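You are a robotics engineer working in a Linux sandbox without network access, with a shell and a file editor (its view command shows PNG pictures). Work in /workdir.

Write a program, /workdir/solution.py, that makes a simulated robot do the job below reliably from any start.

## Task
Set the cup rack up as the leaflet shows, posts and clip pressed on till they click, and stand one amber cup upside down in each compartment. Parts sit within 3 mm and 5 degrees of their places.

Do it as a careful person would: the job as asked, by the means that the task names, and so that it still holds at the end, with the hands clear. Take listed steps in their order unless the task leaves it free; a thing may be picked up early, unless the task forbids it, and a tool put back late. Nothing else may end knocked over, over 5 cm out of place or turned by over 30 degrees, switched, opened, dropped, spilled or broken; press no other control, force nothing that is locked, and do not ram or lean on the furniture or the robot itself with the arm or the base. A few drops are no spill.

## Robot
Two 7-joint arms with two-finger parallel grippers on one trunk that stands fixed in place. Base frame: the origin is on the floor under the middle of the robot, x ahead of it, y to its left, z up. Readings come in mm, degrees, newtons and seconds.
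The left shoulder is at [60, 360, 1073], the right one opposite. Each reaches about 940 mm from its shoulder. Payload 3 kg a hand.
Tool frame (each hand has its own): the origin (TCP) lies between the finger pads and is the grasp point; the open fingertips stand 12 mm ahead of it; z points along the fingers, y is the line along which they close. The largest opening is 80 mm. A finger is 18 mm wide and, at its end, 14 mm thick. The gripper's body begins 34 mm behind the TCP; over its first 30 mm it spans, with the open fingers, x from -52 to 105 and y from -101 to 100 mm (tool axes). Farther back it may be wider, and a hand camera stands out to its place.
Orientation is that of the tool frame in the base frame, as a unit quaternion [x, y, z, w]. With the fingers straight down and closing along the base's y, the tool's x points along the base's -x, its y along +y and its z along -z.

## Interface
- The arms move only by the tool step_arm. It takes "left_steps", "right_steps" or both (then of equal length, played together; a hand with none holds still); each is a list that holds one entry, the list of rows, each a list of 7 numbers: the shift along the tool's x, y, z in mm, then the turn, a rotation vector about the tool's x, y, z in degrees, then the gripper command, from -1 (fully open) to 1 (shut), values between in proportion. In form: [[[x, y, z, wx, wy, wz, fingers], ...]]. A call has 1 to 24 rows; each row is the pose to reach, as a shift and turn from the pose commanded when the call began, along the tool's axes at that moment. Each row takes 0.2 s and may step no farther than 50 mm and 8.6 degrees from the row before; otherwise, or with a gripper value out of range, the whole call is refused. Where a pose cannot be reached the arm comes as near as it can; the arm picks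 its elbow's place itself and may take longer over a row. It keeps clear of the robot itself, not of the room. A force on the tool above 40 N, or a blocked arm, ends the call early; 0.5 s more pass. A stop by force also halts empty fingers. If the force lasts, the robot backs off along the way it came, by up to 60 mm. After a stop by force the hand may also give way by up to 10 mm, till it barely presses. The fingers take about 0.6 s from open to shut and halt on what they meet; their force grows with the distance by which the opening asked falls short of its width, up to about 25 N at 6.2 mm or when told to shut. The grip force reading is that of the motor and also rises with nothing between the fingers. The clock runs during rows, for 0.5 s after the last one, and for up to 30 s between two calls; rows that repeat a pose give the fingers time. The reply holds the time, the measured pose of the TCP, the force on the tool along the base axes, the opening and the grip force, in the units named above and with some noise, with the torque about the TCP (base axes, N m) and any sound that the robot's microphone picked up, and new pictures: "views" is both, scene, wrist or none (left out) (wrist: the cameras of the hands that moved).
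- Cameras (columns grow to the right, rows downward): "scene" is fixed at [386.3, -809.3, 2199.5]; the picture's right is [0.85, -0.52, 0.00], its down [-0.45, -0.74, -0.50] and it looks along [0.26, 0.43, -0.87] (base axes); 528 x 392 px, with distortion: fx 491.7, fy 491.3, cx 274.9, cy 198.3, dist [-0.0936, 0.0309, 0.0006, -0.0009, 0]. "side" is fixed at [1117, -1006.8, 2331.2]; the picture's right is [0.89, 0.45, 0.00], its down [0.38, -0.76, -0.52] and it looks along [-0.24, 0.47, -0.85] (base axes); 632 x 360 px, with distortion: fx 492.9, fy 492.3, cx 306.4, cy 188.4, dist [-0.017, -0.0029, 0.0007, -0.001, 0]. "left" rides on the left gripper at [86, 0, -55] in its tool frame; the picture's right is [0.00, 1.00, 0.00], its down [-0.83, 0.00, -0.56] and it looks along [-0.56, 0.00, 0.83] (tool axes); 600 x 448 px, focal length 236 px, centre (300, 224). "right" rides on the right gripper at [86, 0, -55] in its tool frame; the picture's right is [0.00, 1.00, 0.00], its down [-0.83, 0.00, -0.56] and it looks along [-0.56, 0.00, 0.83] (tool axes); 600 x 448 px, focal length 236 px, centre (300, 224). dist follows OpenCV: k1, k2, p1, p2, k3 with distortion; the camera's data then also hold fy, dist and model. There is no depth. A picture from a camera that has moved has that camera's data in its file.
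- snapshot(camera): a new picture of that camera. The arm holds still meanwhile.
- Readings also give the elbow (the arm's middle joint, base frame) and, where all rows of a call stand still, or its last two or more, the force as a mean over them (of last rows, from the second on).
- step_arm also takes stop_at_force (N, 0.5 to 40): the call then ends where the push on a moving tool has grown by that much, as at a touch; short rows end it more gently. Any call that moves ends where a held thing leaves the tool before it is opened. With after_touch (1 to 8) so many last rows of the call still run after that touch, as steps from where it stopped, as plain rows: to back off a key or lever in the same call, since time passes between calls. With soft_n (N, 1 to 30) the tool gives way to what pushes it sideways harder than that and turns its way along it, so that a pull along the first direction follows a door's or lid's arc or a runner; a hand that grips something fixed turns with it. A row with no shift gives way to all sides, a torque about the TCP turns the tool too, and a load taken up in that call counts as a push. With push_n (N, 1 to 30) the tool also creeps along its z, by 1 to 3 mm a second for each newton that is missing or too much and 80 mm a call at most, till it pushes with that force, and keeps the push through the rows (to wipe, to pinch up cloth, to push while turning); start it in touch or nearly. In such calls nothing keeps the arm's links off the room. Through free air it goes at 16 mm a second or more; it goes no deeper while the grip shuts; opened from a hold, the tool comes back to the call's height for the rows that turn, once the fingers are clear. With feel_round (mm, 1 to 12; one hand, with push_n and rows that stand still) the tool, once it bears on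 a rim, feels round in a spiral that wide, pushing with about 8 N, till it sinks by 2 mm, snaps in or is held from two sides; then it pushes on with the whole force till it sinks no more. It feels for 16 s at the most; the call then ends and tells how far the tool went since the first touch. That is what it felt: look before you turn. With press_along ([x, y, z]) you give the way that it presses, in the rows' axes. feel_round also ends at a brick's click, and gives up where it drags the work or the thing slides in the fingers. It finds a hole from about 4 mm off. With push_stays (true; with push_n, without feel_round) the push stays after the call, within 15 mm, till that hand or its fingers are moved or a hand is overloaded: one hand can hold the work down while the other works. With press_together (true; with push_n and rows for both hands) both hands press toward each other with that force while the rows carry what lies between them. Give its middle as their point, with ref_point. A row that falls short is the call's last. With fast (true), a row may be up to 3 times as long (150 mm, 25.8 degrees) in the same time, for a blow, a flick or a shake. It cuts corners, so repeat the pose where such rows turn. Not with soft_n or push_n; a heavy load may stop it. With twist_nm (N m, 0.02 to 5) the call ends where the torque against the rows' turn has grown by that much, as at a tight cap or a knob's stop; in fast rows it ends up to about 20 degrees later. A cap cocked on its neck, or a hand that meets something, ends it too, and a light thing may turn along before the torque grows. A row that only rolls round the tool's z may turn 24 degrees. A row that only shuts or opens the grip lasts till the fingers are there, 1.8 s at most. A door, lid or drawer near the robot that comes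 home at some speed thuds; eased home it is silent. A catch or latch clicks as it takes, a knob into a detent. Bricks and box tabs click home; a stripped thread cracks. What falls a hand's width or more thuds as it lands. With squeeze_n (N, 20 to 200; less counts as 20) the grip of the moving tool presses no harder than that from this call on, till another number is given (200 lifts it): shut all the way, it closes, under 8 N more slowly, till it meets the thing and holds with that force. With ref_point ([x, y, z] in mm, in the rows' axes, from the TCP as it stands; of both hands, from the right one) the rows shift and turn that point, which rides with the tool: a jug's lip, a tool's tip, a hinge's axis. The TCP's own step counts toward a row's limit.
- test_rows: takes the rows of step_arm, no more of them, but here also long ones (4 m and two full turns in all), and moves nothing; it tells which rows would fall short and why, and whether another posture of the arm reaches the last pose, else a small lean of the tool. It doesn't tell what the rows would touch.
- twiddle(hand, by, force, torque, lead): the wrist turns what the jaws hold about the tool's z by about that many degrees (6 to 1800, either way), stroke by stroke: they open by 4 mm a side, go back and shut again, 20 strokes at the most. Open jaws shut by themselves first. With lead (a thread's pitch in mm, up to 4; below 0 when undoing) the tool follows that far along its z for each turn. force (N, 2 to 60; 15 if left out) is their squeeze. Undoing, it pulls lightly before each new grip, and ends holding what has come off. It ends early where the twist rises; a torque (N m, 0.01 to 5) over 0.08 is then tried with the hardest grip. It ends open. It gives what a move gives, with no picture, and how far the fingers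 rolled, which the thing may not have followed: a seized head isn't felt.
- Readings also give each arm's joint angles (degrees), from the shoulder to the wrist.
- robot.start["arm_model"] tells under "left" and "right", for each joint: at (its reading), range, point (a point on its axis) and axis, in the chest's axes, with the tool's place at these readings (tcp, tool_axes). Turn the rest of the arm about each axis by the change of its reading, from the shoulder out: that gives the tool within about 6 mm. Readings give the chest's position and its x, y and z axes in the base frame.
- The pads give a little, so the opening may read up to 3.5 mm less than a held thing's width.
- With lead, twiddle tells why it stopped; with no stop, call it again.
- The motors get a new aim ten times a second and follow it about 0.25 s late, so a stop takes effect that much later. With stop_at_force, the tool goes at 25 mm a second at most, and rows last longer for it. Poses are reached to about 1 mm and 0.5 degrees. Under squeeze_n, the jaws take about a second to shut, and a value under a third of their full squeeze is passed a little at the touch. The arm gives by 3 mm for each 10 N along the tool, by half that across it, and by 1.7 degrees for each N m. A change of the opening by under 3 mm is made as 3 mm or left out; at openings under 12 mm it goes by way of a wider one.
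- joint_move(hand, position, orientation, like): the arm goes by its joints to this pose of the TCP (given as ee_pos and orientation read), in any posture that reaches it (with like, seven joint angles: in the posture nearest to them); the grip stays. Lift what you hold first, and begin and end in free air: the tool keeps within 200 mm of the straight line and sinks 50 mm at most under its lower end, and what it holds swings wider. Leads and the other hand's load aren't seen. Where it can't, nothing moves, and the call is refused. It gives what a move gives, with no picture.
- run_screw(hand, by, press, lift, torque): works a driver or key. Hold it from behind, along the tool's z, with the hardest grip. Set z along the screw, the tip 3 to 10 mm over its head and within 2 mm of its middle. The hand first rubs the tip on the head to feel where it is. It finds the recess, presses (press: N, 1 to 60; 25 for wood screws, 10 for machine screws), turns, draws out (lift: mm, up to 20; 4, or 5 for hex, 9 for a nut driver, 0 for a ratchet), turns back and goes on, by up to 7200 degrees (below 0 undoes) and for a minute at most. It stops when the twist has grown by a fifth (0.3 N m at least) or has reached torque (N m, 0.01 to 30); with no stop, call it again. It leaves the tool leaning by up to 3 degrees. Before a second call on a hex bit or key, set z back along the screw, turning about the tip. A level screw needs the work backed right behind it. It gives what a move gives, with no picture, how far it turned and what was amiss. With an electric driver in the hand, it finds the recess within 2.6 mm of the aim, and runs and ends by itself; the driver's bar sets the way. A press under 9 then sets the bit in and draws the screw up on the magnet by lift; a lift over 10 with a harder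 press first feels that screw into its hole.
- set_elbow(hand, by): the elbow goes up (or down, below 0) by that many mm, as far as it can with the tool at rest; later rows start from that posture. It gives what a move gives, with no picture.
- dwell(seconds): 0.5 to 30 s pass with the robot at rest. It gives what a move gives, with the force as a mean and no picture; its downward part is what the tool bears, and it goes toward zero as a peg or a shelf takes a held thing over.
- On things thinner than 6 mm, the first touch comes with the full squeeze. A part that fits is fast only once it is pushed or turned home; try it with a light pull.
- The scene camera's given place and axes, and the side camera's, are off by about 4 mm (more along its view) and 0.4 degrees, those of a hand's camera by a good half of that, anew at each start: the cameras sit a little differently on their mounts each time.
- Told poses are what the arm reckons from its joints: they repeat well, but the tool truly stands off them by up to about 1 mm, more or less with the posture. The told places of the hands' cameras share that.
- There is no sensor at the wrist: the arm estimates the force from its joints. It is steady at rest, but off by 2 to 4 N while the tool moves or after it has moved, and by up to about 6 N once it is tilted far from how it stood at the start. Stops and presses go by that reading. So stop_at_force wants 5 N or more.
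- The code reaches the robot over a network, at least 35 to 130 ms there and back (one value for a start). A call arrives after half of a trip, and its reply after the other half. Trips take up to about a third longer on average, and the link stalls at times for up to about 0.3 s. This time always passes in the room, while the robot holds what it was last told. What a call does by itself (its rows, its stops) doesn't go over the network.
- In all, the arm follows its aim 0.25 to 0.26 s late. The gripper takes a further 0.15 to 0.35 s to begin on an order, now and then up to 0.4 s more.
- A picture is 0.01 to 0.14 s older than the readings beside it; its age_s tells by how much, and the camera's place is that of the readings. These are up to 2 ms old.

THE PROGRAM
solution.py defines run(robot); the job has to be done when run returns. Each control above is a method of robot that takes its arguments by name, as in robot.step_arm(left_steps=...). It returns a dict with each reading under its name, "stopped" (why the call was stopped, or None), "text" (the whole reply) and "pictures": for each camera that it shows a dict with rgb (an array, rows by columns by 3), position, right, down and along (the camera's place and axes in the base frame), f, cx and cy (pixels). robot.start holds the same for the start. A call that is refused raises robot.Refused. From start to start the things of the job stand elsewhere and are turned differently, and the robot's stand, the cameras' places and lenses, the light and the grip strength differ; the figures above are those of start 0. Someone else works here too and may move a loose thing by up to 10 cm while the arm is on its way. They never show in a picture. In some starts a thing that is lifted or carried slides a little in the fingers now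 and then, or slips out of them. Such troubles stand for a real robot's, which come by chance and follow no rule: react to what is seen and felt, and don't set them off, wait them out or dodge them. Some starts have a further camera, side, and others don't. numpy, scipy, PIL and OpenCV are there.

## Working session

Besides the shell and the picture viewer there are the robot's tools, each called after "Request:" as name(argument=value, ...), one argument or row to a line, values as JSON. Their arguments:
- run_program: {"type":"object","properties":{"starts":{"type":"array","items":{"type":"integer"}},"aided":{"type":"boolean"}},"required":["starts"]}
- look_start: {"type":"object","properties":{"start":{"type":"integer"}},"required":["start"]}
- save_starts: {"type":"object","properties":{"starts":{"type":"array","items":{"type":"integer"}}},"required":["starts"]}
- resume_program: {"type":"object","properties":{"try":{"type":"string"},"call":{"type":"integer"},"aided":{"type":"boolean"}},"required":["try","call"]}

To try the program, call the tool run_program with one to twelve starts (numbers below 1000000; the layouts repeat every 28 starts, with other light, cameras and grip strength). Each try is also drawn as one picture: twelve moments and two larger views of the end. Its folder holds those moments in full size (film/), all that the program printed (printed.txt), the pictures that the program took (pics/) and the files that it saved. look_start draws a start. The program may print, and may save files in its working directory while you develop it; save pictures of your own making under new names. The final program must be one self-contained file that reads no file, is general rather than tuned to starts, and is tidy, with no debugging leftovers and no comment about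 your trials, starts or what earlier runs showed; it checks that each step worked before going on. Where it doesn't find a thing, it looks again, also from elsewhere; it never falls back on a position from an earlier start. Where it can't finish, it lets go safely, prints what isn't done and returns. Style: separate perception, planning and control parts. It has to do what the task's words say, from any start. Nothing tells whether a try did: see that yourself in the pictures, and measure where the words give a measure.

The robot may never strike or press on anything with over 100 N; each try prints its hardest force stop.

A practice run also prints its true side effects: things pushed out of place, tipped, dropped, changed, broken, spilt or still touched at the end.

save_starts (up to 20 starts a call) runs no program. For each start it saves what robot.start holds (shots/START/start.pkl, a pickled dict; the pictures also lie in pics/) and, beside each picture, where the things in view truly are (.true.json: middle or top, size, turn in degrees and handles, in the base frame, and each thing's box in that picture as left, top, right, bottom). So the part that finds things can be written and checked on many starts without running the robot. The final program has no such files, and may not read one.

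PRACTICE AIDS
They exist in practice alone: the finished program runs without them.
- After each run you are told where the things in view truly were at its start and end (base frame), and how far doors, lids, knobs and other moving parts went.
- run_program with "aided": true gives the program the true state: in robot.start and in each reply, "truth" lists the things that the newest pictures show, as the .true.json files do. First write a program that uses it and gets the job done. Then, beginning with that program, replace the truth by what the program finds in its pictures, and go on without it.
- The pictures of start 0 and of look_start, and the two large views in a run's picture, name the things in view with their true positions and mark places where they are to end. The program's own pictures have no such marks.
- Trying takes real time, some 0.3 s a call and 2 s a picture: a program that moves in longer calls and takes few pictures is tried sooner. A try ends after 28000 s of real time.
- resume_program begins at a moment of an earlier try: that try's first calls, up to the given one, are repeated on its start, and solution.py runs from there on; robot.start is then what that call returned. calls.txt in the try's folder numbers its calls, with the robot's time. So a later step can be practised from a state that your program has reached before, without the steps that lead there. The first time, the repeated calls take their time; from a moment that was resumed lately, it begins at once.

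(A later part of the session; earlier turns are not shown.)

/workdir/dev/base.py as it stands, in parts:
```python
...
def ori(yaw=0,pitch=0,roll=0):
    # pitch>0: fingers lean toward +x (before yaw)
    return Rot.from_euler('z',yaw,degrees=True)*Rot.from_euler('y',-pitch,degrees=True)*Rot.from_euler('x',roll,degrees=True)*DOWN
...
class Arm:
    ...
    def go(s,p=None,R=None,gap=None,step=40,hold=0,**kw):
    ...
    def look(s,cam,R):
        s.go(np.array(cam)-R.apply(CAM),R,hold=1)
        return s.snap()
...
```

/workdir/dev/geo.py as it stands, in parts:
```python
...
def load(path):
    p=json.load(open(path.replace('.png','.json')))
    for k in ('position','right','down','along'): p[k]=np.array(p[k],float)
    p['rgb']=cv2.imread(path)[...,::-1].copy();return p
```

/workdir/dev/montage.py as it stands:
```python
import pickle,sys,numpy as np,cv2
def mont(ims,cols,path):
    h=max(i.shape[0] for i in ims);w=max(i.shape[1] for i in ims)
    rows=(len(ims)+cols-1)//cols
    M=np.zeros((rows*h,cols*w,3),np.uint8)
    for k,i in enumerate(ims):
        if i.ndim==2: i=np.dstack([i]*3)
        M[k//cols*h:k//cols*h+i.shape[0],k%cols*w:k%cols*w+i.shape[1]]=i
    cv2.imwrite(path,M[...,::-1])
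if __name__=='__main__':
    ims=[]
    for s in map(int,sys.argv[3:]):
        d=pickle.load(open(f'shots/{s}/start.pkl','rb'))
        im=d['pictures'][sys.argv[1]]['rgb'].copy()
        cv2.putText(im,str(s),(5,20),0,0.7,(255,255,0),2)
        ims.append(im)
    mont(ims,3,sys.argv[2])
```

Request:
run_program(
  starts=[0],
  aided=true,
)

```text
start 0: the program ran to its end; ended at 38 s after 31 calls; force stops 0; side effects: none; picture: runs/003_start0/film.png
truly, at the start (base frame, mm): cup rack middle [769.0, -125.0, 771.0], turned -96.0 degrees; long divider middle [739.0, 183.0, 770.0], turned -91.0 degrees; long divider middle [787.0, 183.0, 770.0], turned -91.0 degrees; short divider middle [835.0, 182.0, 770.0], turned -91.0 degrees; short divider middle [883.0, 181.0, 770.0], turned -91.0 degrees; amber cup middle [855.0, -336.0, 796.0], turned -90.0 degrees; amber cup middle [855.0, -420.0, 796.0], turned -90.0 degrees; amber cup middle [855.0, -504.0, 796.0], turned -90.0 degrees; amber cup middle [775.0, -336.0, 796.0], turned -90.0 degrees; amber cup middle [775.0, -420.0, 796.0], turned -90.0 degrees; amber cup middle [775.0, -504.0, 796.0], turned -90.0 degrees; amber cup middle [695.0, -336.0, 796.0], turned -90.0 degrees; amber cup middle [695.0, -420.0, 796.0], turned -90.0 degrees; amber cup middle [695.0, -504.0, 796.0], turned -90.0 degrees; stacking post middle [679.0, 296.0, 778.0], turned -91.0 degrees; stacking post middle [678.0, 246.0, 778.0], turned -91.0 degrees
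truly, at the end (base frame, mm): cup rack middle [769.0, -125.0, 771.0], turned -96.0 degrees; long divider middle [739.0, 183.0, 770.0], turned -91.0 degrees; long divider middle [787.0, 183.0, 770.0], turned -91.0 degrees; short divider middle [835.0, 182.0, 770.0], turned -91.0 degrees; short divider middle [883.0, 181.0, 770.0], turned -91.0 degrees; amber cup middle [855.0, -336.0, 796.0], turned -90.0 degrees; amber cup middle [855.0, -420.0, 796.0], turned -90.0 degrees; amber cup middle [855.0, -504.0, 796.0], turned -90.0 degrees; amber cup middle [775.0, -336.0, 796.0], turned -90.0 degrees; amber cup middle [775.0, -420.0, 796.0], turned -90.0 degrees; amber cup middle [775.0, -504.0, 796.0], turned -90.0 degrees; amber cup middle [695.0, -336.0, 796.0], turned -90.0 degrees; amber cup middle [695.0, -420.0, 796.0], turned -90.0 degrees; amber cup middle [695.0, -504.0, 796.0], turned -90.0 degrees; stacking post middle [679.0, 296.0, 778.0], turned -91.0 degrees; stacking post middle [678.0, 246.0, 778.0], turned -91.0 degrees
[1041.2 -260.   921.5] err [-126.3 -122.     3. ] [0.1 7.3 0.1] F [ 1.8  0.2 -0.2] gap 80.0
right t 14.7 aim [1041.2 -140.   921.5] err [-126.  -122.5    3.1] [0.1 7.3 0. ] F [-0.5 -0.3  0.7] gap 80.0
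right t 16.6 aim [1041.2  -20.   921.5] err [-128.7 -193.1    3.3] [0.1 7.3 0.1] F [ 0.4  0.2 -0.8] gap 80.0
right t 20.8 aim [ 700. -300. 1050.] err [-109.1 -192.6   44.3] [ 0.1  7.2 -0.1] F [-0.4  2.  -0.1] gap 80.0
right t 23.4 aim [ 646. -125.  995.] err [-116.2 -193.6   52.1] [ 0.2  7.2 -0.1] F [-0.3 -0.9 -0.7] gap 80.0
right t 25.6 aim [ 810.5 -125.   956.3] err [-123.2 -193.9   31.5] [ 0.2  7.1 -0.1] F [-0.3  1.2 -0.3] gap 80.0
right t 27.6 aim [ 686. -125.  875.] err [-132.1 -193.9   47.4] [-0.2  7.2  0. ] F [ 1.9  0.4 -0.1] gap 80.0
right t 30.2 aim [ 600. -400. 1050.] err [-109.  -194.2   57.4] [0.  7.1 0.1] F [ 1.8  1.4 -1.1] gap 80.0
left t 32.2 aim [686. 180. 895.] err [-0.1  0.9 -0.5] [0.  0.1 0. ] F [ 0.1 -0.8  0.1] gap 80.0
left t 34.1 aim [720.5 180.  836.3] err [-1.9  0.7  1.2] [ 0.1 -0.6 -0. ] F [ 0.3 -2.5  0.9] gap 80.0
left t 36.2 aim [676.  80. 825.] err [-1.8  0.3  0.6] [ 0.1 -0.2  0.1] F [-0.3 -1.4  1.5] gap 80.0
left t 38.0 aim [679.6 220.  837.7] err [-2.3  0.6  1. ] [ 0.  -0.1 -0.1] F [ 0.5 -0.2  0.3] gap 80.0
time: 38.0
left_ee_pos: [677.3, 220.6, 838.7]
left_orientation: [0.001, 0.985, 0.0, 0.175]
left_wrist_force: [0.5, -0.2, 0.3]
left_wrist_torque: [0.11, -0.02, 0.05]
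left_finger_gap: 80.0
left_gripper_force: 0.0
left_joint angles: [17.3, 30.0, -5.3, 122.1, -12.2, 8.4, 24.7]
left_elbow: [281.0, 299.1, 1306.0]
right_ee_pos: [491.0, -593.9, 1107.1]
right_orientation: [-0.001, 0.998, 0.0, -0.062]
right_wrist_force: [2.0, 1.4, 0.0]
right_wrist_torque: [-0.16, 0.21, 0.07]
right_finger_gap: 80.0
right_gripper_force: 0.0
right_joint angles: [-20.6, -7.6, -6.4, 120.7, -4.3, 73.3, -25.5]
right_elbow: [94.1, -382.0, 1397.0]
left joints allow a turn about the tool's z of: [270.0, -150.0]
chest position: [-0.0, -0.2, 1073.0]
chest axes: [[1.0, 0.0001, 0.0], [-0.0001, 1.0, 0.0], [0.0, 0.0, 1.0]] dict_keys(['stopped', 'text', 'time', 'left_ee_pos', 'left_orientation', 'left_wrist_force', 'left_wrist_torque', 'left_finger_gap', 'left_gripper_force', 'left_joint angles', 'left_elbow', 'right_ee_pos', 'right_orientation', 'right_wrist_force', 'right_wrist_torque', 'right_finger_gap', 'right_gripper_force', 'right_joint angles', 'right_elbow', "left joints allow a turn about the tool's z of", 'chest position', 'chest axes', 'truth', 'pictures'])
```

```bash
cd /workdir/runs/003_start0 && ls . pics; cut -c1-300 printed.txt | head -40; head -c 1500 calls.txt
```

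```text
.:
calls.txt
film
film.png
pics
printed.txt
solution.py

pics:
000_left.json
000_left.png
000_right.json
000_right.png
000_scene.json
000_scene.png
000_side.json
000_side.png
004_right.json
004_right.png
006_right.json
006_right.png
008_right.json
008_right.png
011_right.json
011_right.png
013_right.json
013_right.png
015_right.json
015_right.png
018_right.json
018_right.png
022_right.json
022_right.png
024_right.json
024_right.png
026_right.json
026_right.png
030_left.json
030_left.png
032_left.json
032_left.png
035_left.json
035_left.png
037_left.json
037_left.png
/workdir/runs/003_start0
[{'name': 'cup rack', 'centre': [769.0, -125.0, 771.0], 'size': [270.0, 230.0, 62.0], 'yaw': -96.0, 'tilt': 0, 'foot_top_z': [740.0, 802.0]}, {'name': 'long divider', 'centre': [739.0, 183.0, 770.0], 'size': [256.0, 4.0, 44.0], 'yaw': -91.0, 'tilt': 0, 'foot_top_z': [748.0, 792.0]}, {'name': 'long d
right t 2.8 aim [ 700. -200. 1050.] err [-0.6 -0.3  0.4] [0.2 0.2 0.1] F [-0.9 -0.8 -2.6] gap 80.0
right t 5.0 aim [ 961.6 -140.  1009.6] err [-17.8  -4.7   2. ] [-0.   0.8  0.1] F [-0.6 -1.  -0.7] gap 80.0
taken dict_keys(['stopped', 'text', 'taken', 'truth', 'pictures'])
right t 6.9 aim [1059.7  -20.  1011.9] err [-115.4 -123.    -0.3] [0.1 7.6 0.1] F [-0.4 -0.2 -1.6] gap 80.0
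right t 8.5 aim [1059.7 -140.  1011.9] err [-115.1 -122.9    0.2] [0.1 7.7 0.1] F [ 1.2 -0.3 -1.5] gap 80.0
right t 10.8 aim [1059.7 -260.  1011.9] err [-115.2 -121.8   -0.5] [-0.   7.7  0.1] F [ 1.5 -1.4 -1.4] gap 80.0
right t 13.0 aim [1041.2 -260.   921.5] err [-126.3 -122.     3. ] [0.1 7.3 0.1] F [ 1.8  0.2 -0.2] gap 80.0
right t 14.7 aim [1041.2 -140.   921.5] err [-126.  -122.5    3.1] [0.1 7.3 0. ] F [-0.5 -0.3  0.7] gap 80.0
right t 16.6 aim [1041.2  -20.   921.5] err [-128.7 -193.1    3.3] [0.1 7.3 0.1] F [ 0.4  0.2 -0.8] gap 80.0
right t 20.8 aim [ 700. -300. 1050.] err [-109.1 -192.6   44.3] [ 0.1  7.2 -0.1] F [-0.4  2.  -0.1] gap 80.0
right t 23.4 aim [ 646. -125.  995.] err [-116.2 -193.6   52.1] [ 0.2  7.2 -0.1] F [-0.3 -0.9 -0.7] gap 80.0
right t 25.6 aim [ 810.5 -125.   956.3] err [-123.2 -193.9   31.5] [ 0.2  7.1 -0.1] F [-0.3  1.2 -0.3] gap 80.0
right t 27.6 aim [ 686. -125.  875.] err [-132.1 -193.9   47.4] [-0.2  7.2  0. ] F [ 1.9  0.4 -0.1] gap 80.0
right t 30.2 aim [ 600. -400. 1050.] err [-109.  -194.2   57.4] [0.  7.1 0.1] F [ 1.8  1.4 -1.1] gap 80.0
left t 32.2 aim [686. 180. 895.] err [-0.1  0.9 -0.5] [0.  0.1 0. ] F [ 0.1 -0.8  0.1] gap 80.0
left t 34.1 aim [720.5 180.  836.3] err [-1.9  0.7  1.2] [ 0.1 -0.6 -0. ] F [ 0.3 -2.5  0.9] gap 80.0
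left t 36.2 aim [676.  80. 825.] err [-1.8  0.3  0.6] [ 0.1 -0.2  0.1] F [-0.3 -1.4  1.5] gap 80.0
left t 38.0 aim [679.6 220.  837.7] err [-2.3  0.6  1. ] [ 0.  -0.1 -0.1] F [ 0.5 -0.2  0.3] gap 80.0
time: 38.0
left_ee_pos: [677.3, 220.6, 838.7]
left_orientation: [0.001, 0.985, 0.0, 0.175]
left_wrist_force: [0.5, -0.2, 0.3]
left_wrist_torque: [0.11, -0.02, 0.05]
left_finger_gap: 80.0
left_gripper_force: 0.0
left_joint angles: [17.3, 30.0, -5.3, 122.1, -12.2, 8.4, 24.7]
left_elbow: [281.0, 299.1, 1306.0]
right_ee_pos: [491.0, -593.9, 1107.1]
right_orientation: [-0.001, 0.998, 0.0, -0.062]
right_wrist_force: [2.0, 1.4, 0.0]
right_wrist_torque: [-0.16, 0.21, 0.07]
right_finger_gap: 80.0
right_gripper_force: 0.0
right_joint angles: [-20.6, -7.6, -6.4, 120.7, -4.3, 73.3, -25.5]
right_elbow: [94.1, -382.0, 1397.0]
left joints allow a turn about the tool's z of: [270.0, -150.0]
chest position: [-0.0, -0.2, 1073.0]
chest axes: [[1.0, 0.0001, 0.0], [-0.0001, 1.0, 0.0], [0.0, 0.0, 1.0]] dict_keys(['stopped', 'text', 'time', 'left_ee_pos', 'left_orientation', 'left_wrist_force', 'left_wrist_torque', 'left_finger_gap', 'left_gripper_force', 'left_joint angles', 'left_elbow', 'right_ee_pos', 'right_orientation', 'r
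1 2.8 s step_arm
2 5.0 s step_arm
3 5.1 s snapshot
4 6.9 s step_arm
5 7.0 s snapshot
6 8.5 s step_arm
7 8.6 s snapshot
8 10.8 s step_arm
9 10.8 s snapshot
10 13.0 s step_arm
11 13.1 s snapshot
12 14.7 s step_arm
13 14.7 s snapshot
14 16.6 s step_arm
15 16.7 s snapshot
16 20.8 s step_arm
17 23.4 s step_arm
18 23.5 s snapshot
19 25.6 s step_arm
20 25.6 s snapshot
21 27.6 s step_arm
22 27.7 s snapshot
23 30.2 s step_arm
24 32.2 s step_arm
25 32.3 s snapshot
26 34.1 s step_arm
27 34.2 s snapshot
28 36.2 s step_arm
29 36.3 s snapshot
30 38.0 s step_arm
31 38.1 s snapshot
```

```bash
cd /workdir && cat > dev/v.py <<'E'
#!/usr/bin/env python3
# usage: v.py out cols scale file[:x0,y0,x1,y1][:r] ...
import sys,cv2,numpy as np
sys.path.insert(0,'/workdir/dev')
from montage import mont
out,cols,sc=sys.argv[1],int(sys.argv[2]),float(sys.argv[3])
ims=[]
for a in sys.argv[4:]:
    pp=a.split(':');im=cv2.imread(pp[0])[...,::-1]
    for o in pp[1:]:
        if o=='r': im=im[::-1,::-1]
        else:
            x0,y0,x1,y1=map(int,o.split(','));im=im[y0:y1,x0:x1]
    im=cv2.resize(np.ascontiguousarray(im),None,fx=sc,fy=sc,interpolation=cv2.INTER_CUBIC if sc>=1 else cv2.INTER_AREA)
    cv2.putText(im,pp[0].split('/')[-1][:-4],(3,12),0,0.4,(255,255,0),1)
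    ims.append(im)
mont(ims,cols,out)
E
chmod +x dev/v.py; cd runs/003_start0/pics; /workdir/dev/v.py /workdir/dev/a.png 2 1.5 004_right.png:r 011_right.png:r 015_right.png:r 008_right.png:r;  /workdir/dev/v.py /workdir/dev/b.png 2 1.5 030_left.png:r 032_left.png:r 035_left.png:r 037_left.png:r
```

```text
(no output)
```

View /workdir/dev/a.png

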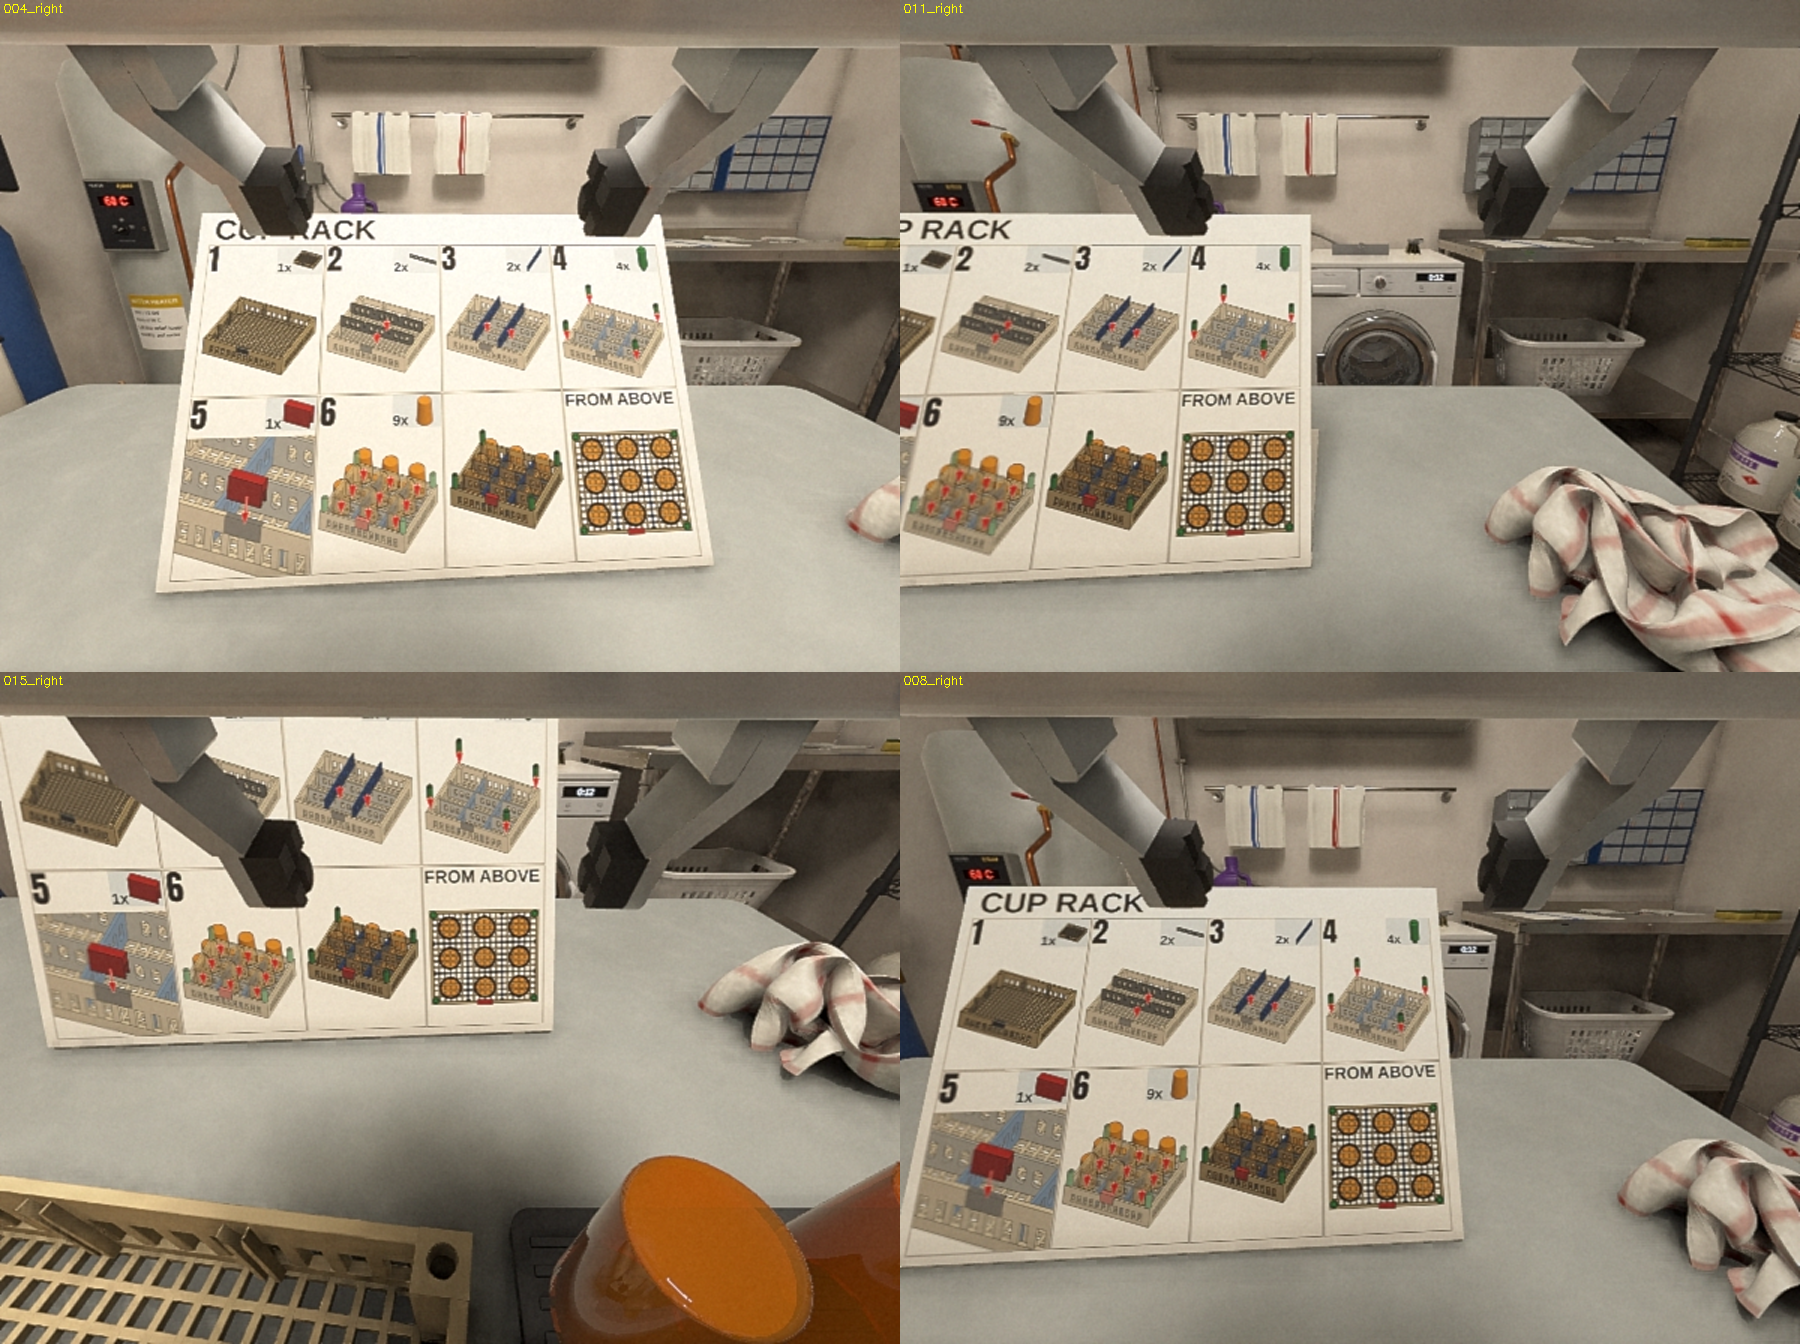

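View /workdir/dev/b.png

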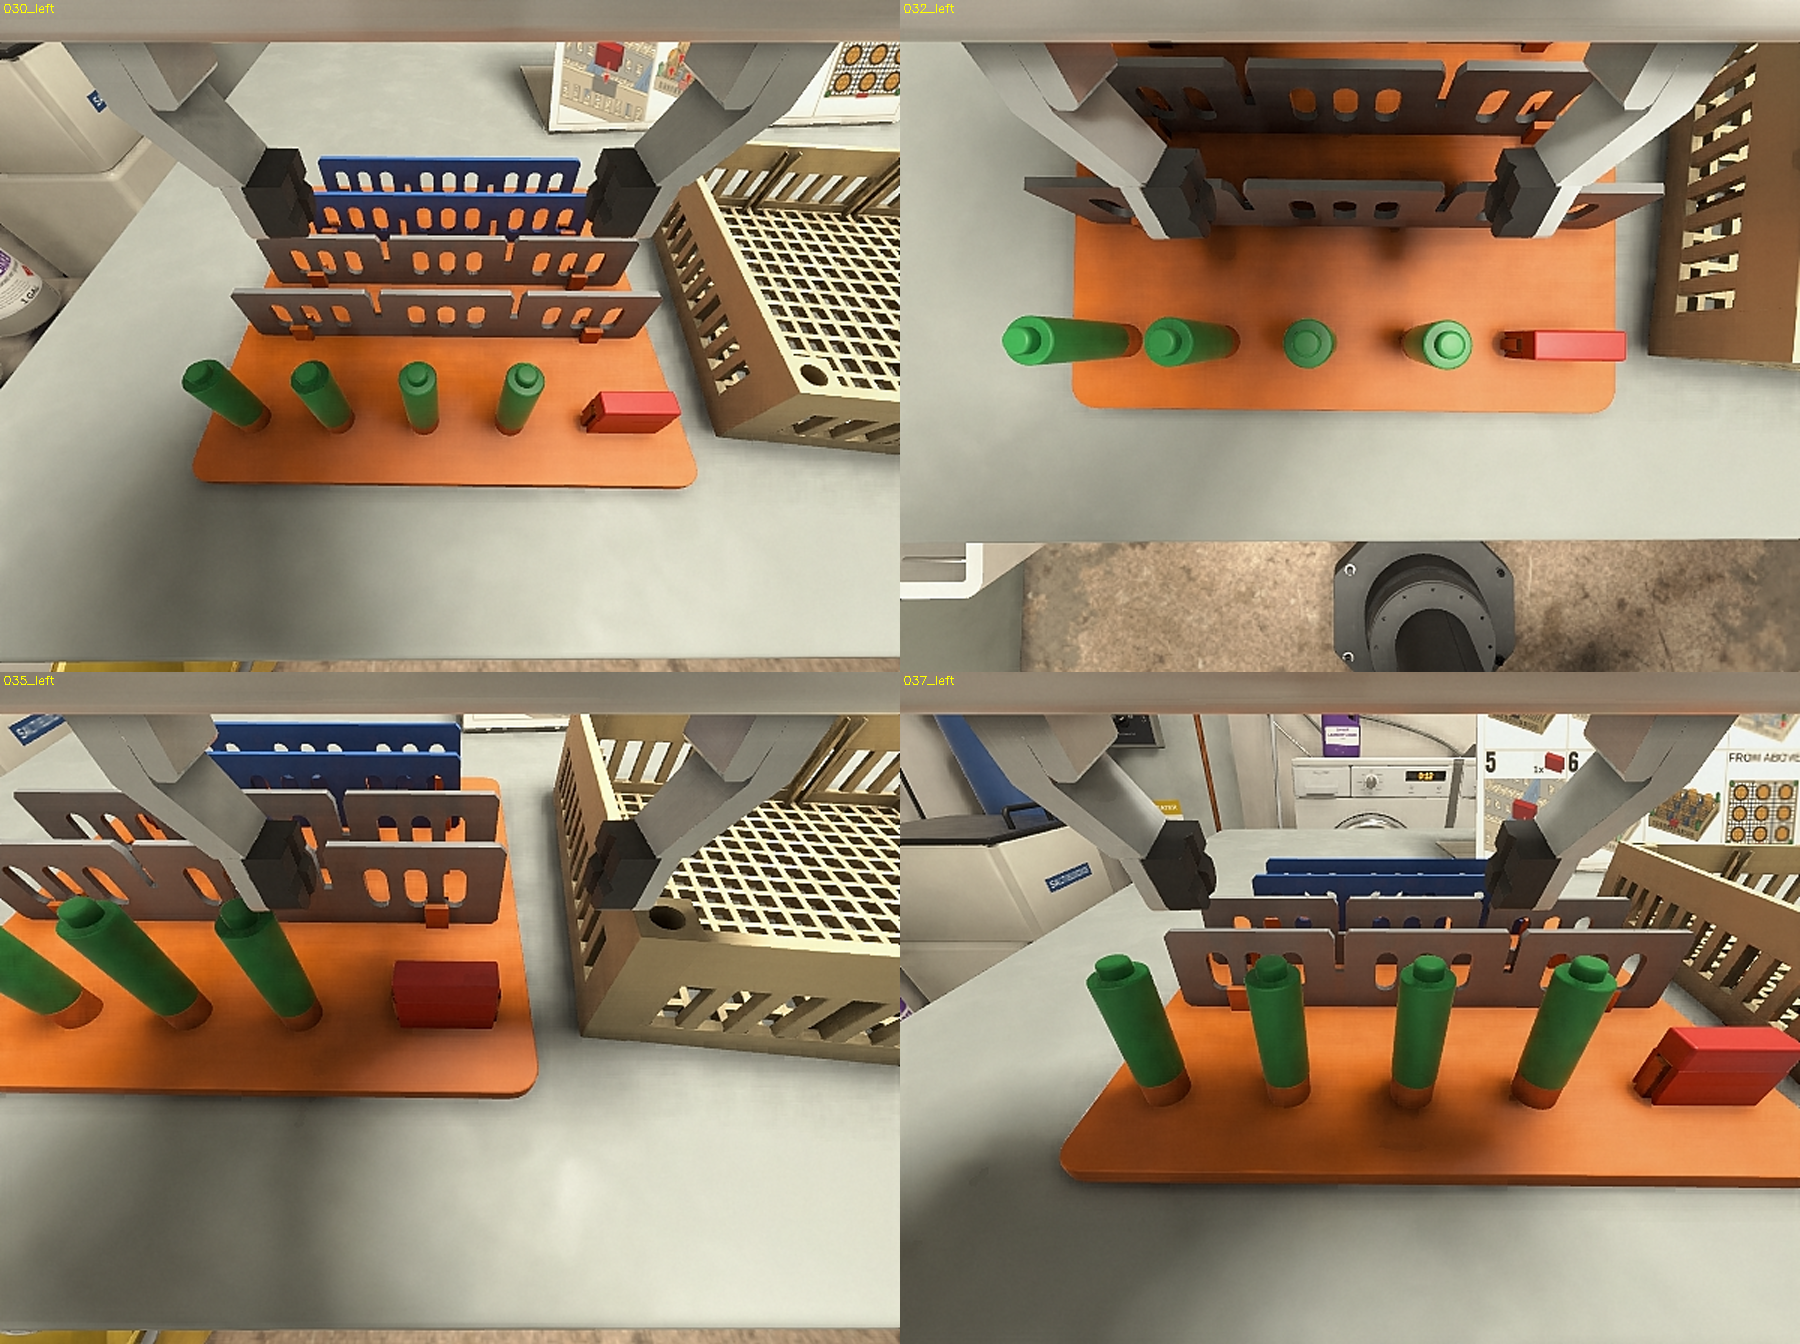

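```bash
cd /workdir && cat > dev/e2.py <<'E'
def names(o): print([(t['name'],t['centre'],t['size'],t['yaw']) for t in o['truth'] if 'cup' != t['name'][-3:]])
def run(robot):
    L=Arm(robot,'left');R=Arm(robot,'right')
    L.go([520,300,1000])
    names(R.look([600,-125,1000],ori(0,0)))
    R.look([680,-125,980],ori(0,-15))
    R.look([590,-115,900],ori(0,0))
    R.look([700,-125,880],ori(0,0))
    R.look([740,-165,870],ori(0,10))
    R.look([740,-150,880],ori(-90,0))
    R.look([740,-100,880],ori(90,0))
    R.look([655,-230,930],ori(0,-30))
    R.look([660,-115,930],ori(0,-30))
    R.go([660,-115,900],ori(0,0))
    R.look([660,-190,880],ori(85,0))
    R.go([600,-300,1000],ori(0,0))
    R.look([620,-420,1020],ori(0,0))
    names(L.look([590,160,880],ori(0,-20)))
    names(L.look([640,100,900],ori(0,-20)))
    L.go([660,100,880],ori(0,0))
    names(L.look([677,10,885],ori(90,0)))
E
cat dev/base.py dev/e2.py > solution.py; python3 - <<'E'
import json,glob,numpy as np
for s in range(18):
    T=json.load(open(f'/workdir/shots/{s}/pics/000_scene.true.json'))['things']
    r=T[0];d=[t for t in T if 'divider' in t['name']][-1];c=[t for t in T if 'amber' in t['name']]
    print(s,len(T),r['centre'],r['yaw'],r['size'],'|',d['centre'],d['yaw'],round(np.hypot(d['centre'][0]-60,d['centre'][1]-360)),'|',c[4]['centre'],c[4]['yaw'],c[4]['size'])
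E
```

```text
0 16 [769.0, -125.0, 771.0] -96.0 [270.0, 230.0, 62.0] | [883.0, 181.0, 770.0] -91.0 842 | [775.0, -420.0, 796.0] -90.0 [56.0, 56.0, 92.0]
1 16 [799.0, -142.0, 771.0] -90.0 [270.0, 230.0, 62.0] | [906.0, 170.0, 770.0] -106.0 867 | [775.0, -420.0, 796.0] -90.0 [56.0, 56.0, 92.0]
2 16 [766.0, -137.0, 771.0] -87.0 [270.0, 230.0, 62.0] | [887.0, 202.0, 770.0] -88.0 842 | [775.0, -420.0, 796.0] -90.0 [56.0, 56.0, 92.0]
3 16 [797.0, -124.0, 771.0] -95.0 [270.0, 230.0, 62.0] | [873.0, 206.0, 770.0] -87.0 827 | [774.0, -416.0, 796.0] -89.0 [56.0, 56.0, 92.0]
4 16 [783.0, -132.0, 771.0] -86.0 [270.0, 230.0, 62.0] | [879.0, 205.0, 770.0] -98.0 834 | [775.0, -420.0, 796.0] -90.0 [56.0, 56.0, 92.0]
5 16 [773.0, -122.0, 771.0] -87.0 [270.0, 230.0, 62.0] | [894.0, 189.0, 770.0] -91.0 851 | [782.0, -416.0, 796.0] -96.0 [56.0, 56.0, 92.0]
6 16 [775.0, -127.0, 771.0] -93.0 [270.0, 230.0, 62.0] | [913.0, 190.0, 770.0] -88.0 870 | [775.0, -420.0, 796.0] -90.0 [56.0, 56.0, 92.0]
7 16 [771.0, -128.0, 771.0] -93.0 [270.0, 230.0, 62.0] | [880.0, 195.0, 770.0] -99.0 836 | [775.0, -420.0, 796.0] -90.0 [56.0, 56.0, 92.0]
8 16 [801.0, -123.0, 771.0] -86.0 [270.0, 230.0, 62.0] | [887.0, 180.0, 770.0] -92.0 846 | [775.0, -420.0, 796.0] -90.0 [56.0, 56.0, 92.0]
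9 16 [813.0, -128.0, 771.0] -83.0 [270.0, 230.0, 62.0] | [873.0, 219.0, 770.0] -80.0 825 | [775.0, -420.0, 796.0] -90.0 [56.0, 56.0, 92.0]
10 16 [792.0, -129.0, 771.0] -98.0 [270.0, 230.0, 62.0] | [876.0, 183.0, 770.0] -89.0 835 | [776.0, -423.0, 796.0] -91.0 [56.0, 56.0, 92.0]
11 16 [795.0, -126.0, 771.0] -91.0 [270.0, 230.0, 62.0] | [874.0, 231.0, 770.0] -83.0 824 | [775.0, -420.0, 796.0] -90.0 [56.0, 56.0, 92.0]
12 16 [762.0, -115.0, 771.0] -87.0 [270.0, 230.0, 62.0] | [893.0, 194.0, 770.0] -95.0 849 | [775.0, -420.0, 796.0] -90.0 [56.0, 56.0, 92.0]
13 16 [789.0, -124.0, 771.0] -98.0 [270.0, 230.0, 62.0] | [899.0, 182.0, 770.0] -92.0 858 | [775.0, -420.0, 796.0] -90.0 [56.0, 56.0, 92.0]
14 16 [785.0, -117.0, 771.0] -87.0 [270.0, 230.0, 62.0] | [915.0, 194.0, 770.0] -103.0 871 | [779.0, -413.0, 796.0] -94.0 [56.0, 56.0, 92.0]
15 16 [758.0, -131.0, 771.0] -90.0 [270.0, 230.0, 62.0] | [893.0, 190.0, 770.0] -93.0 850 | [772.0, -421.0, 796.0] -95.0 [56.0, 56.0, 92.0]
16 16 [802.0, -130.0, 771.0] -98.0 [270.0, 230.0, 62.0] | [883.0, 225.0, 770.0] -89.0 834 | [775.0, -420.0, 796.0] -90.0 [56.0, 56.0, 92.0]
17 16 [765.0, -127.0, 771.0] -92.0 [270.0, 230.0, 62.0] | [877.0, 170.0, 770.0] -89.0 839 | [775.0, -420.0, 796.0] -90.0 [56.0, 56.0, 92.0]
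```

Request:
run_program(
  starts=[0],
  aided=true,
)

```text
start 0: the program ran to its end; ended at 41 s after 32 calls; force stops 0; side effects: none; picture: runs/004_start0/film.png
truly, at the start (base frame, mm): cup rack middle [769.0, -125.0, 771.0], turned -96.0 degrees; long divider middle [739.0, 183.0, 770.0], turned -91.0 degrees; long divider middle [787.0, 183.0, 770.0], turned -91.0 degrees; short divider middle [835.0, 182.0, 770.0], turned -91.0 degrees; short divider middle [883.0, 181.0, 770.0], turned -91.0 degrees; amber cup middle [855.0, -336.0, 796.0], turned -90.0 degrees; amber cup middle [855.0, -420.0, 796.0], turned -90.0 degrees; amber cup middle [855.0, -504.0, 796.0], turned -90.0 degrees; amber cup middle [775.0, -336.0, 796.0], turned -90.0 degrees; amber cup middle [775.0, -420.0, 796.0], turned -90.0 degrees; amber cup middle [775.0, -504.0, 796.0], turned -90.0 degrees; amber cup middle [695.0, -336.0, 796.0], turned -90.0 degrees; amber cup middle [695.0, -420.0, 796.0], turned -90.0 degrees; amber cup middle [695.0, -504.0, 796.0], turned -90.0 degrees; stacking post middle [679.0, 296.0, 778.0], turned -91.0 degrees; stacking post middle [678.0, 246.0, 778.0], turned -91.0 degrees
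truly, at the end (base frame, mm): cup rack middle [769.0, -125.0, 771.0], turned -96.0 degrees; long divider middle [754.0, 175.0, 770.0], turned -89.0 degrees; long divider middle [802.0, 176.0, 770.0], turned -89.0 degrees; short divider middle [850.0, 176.0, 770.0], turned -89.0 degrees; short divider middle [898.0, 177.0, 770.0], turned -89.0 degrees; amber cup middle [855.0, -336.0, 796.0], turned -90.0 degrees; amber cup middle [855.0, -420.0, 796.0], turned -90.0 degrees; amber cup middle [855.0, -504.0, 796.0], turned -90.0 degrees; amber cup middle [775.0, -336.0, 796.0], turned -90.0 degrees; amber cup middle [775.0, -420.0, 796.0], turned -90.0 degrees; amber cup middle [775.0, -504.0, 796.0], turned -90.0 degrees; amber cup middle [695.0, -336.0, 796.0], turned -90.0 degrees; amber cup middle [695.0, -420.0, 796.0], turned -90.0 degrees; amber cup middle [695.0, -504.0, 796.0], turned -90.0 degrees; stacking post middle [688.0, 286.0, 778.0], turned -89.0 degrees; stacking post middle [689.0, 236.0, 778.0], turned -89.0 degrees
.  0.2 0.2] F [0.9 0.5 0. ] gap 80.0
right t 21.6 aim [ 702.  -230.   839.4] err [-0.1  0.2 -0.4] [ 0.1 -0.1 -0.4] F [-0.1  1.7 -0.9] gap 80.0
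right t 23.1 aim [ 707.  -115.   839.4] err [-1.   0.5 -0.1] [ 0.1 -0.1 -0.1] F [-0.7  1.9  1.4] gap 80.0
right t 24.6 aim [ 660. -115.  900.] err [-0.3 -0.1 -0.3] [ 0.  -0.3  0.2] F [ 0.3  0.4 -2.3] gap 80.0
right t 27.6 aim [ 667.5 -104.3  825. ] err [-0.1  0.2 -0.2] [ 0.1  0.1 -0.1] F [ 1.2  0.1 -0.1] gap 80.0
right t 30.5 aim [ 600. -300. 1000.] err [-0.5  0.3 -0.7] [ 0.2 -0.1 -0.2] F [1.5 0.9 0.6] gap 80.0
right t 32.3 aim [ 706. -420.  965.] err [-0.1  0.3 -0.4] [0.1 0.1 0. ] F [ 1.   1.5 -1.6] gap 80.0
left t 34.7 aim [652.  160.  798.9] err [-0.9  0.3  0.2] [ 0.1  0.  -0. ] F [ 0.  -2.1  1.5] gap 80.0
[('cup rack', [769.0, -125.0, 771.0], [270.0, 230.0, 62.0], -96.0), ('long divider', [739.0, 183.0, 770.0], [256.0, 4.0, 44.0], -91.0), ('long divider', [787.0, 183.0, 770.0], [256.0, 4.0, 44.0], -91.0), ('short divider', [835.0, 182.0, 770.0], [216.0, 4.0, 44.0], -91.0), ('short divider', [883.0, 181.0, 770.0], [216.0, 4.0, 44.0], -91.0), ('stacking post', [679.0, 296.0, 778.0], [18.0, 18.0, 60.0], -91.0), ('stacking post', [678.0, 246.0, 778.0], [18.0, 18.0, 60.0], -91.0)]
left t 36.2 aim [702.  100.  818.9] err [-0.7 -0.1  0.3] [ 0.1  0.  -0. ] F [-1.1 -0.9  1.6] gap 80.0
[('cup rack', [769.0, -125.0, 771.0], [270.0, 230.0, 62.0], -96.0), ('long divider', [754.0, 175.0, 770.0], [256.0, 4.0, 44.0], -89.0), ('long divider', [802.0, 176.0, 770.0], [256.0, 4.0, 44.0], -89.0), ('short divider', [850.0, 176.0, 770.0], [216.0, 4.0, 44.0], -89.0), ('short divider', [898.0, 177.0, 770.0], [216.0, 4.0, 44.0], -89.0), ('stacking post', [688.0, 286.0, 778.0], [18.0, 18.0, 60.0], -89.0), ('stacking post', [689.0, 236.0, 778.0], [18.0, 18.0, 60.0], -89.0)]
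left t 37.4 aim [660. 100. 880.] err [-0.7  0.3 -0.3] [-0.2 -0.3  0.1] F [ 1.3 -1.1  0.3] gap 80.0
left t 40.6 aim [677.  96. 830.] err [-0.7  0.1 -0.3] [-0.  -0.2  0.2] F [-0.5  1.   1.8] gap 80.0
[('cup rack', [769.0, -125.0, 771.0], [270.0, 230.0, 62.0], -96.0), ('long divider', [754.0, 175.0, 770.0], [256.0, 4.0, 44.0], -89.0), ('long divider', [802.0, 176.0, 770.0], [256.0, 4.0, 44.0], -89.0), ('short divider', [850.0, 176.0, 770.0], [216.0, 4.0, 44.0], -89.0), ('short divider', [898.0, 177.0, 770.0], [216.0, 4.0, 44.0], -89.0), ('stacking post', [688.0, 286.0, 778.0], [18.0, 18.0, 60.0], -89.0), ('stacking post', [689.0, 236.0, 778.0], [18.0, 18.0, 60.0], -89.0)]
```

```bash
cd /workdir/runs/004_start0/pics; ls *.png | tr '\n' ' '; F=($(ls *_right.png | tail -n +2)); /workdir/dev/v.py /workdir/dev/a.png 3 1.0 $(for f in ${F[@]} $(ls *_left.png|tail -1); do echo $f:r; done)
```

```text
000_left.png 000_right.png 000_scene.png 000_side.png 003_right.png 006_right.png 008_right.png 010_right.png 012_right.png 015_right.png 018_right.png 020_right.png 022_right.png 026_right.png 030_right.png 032_left.png 035_left.png 038_left.png 
```

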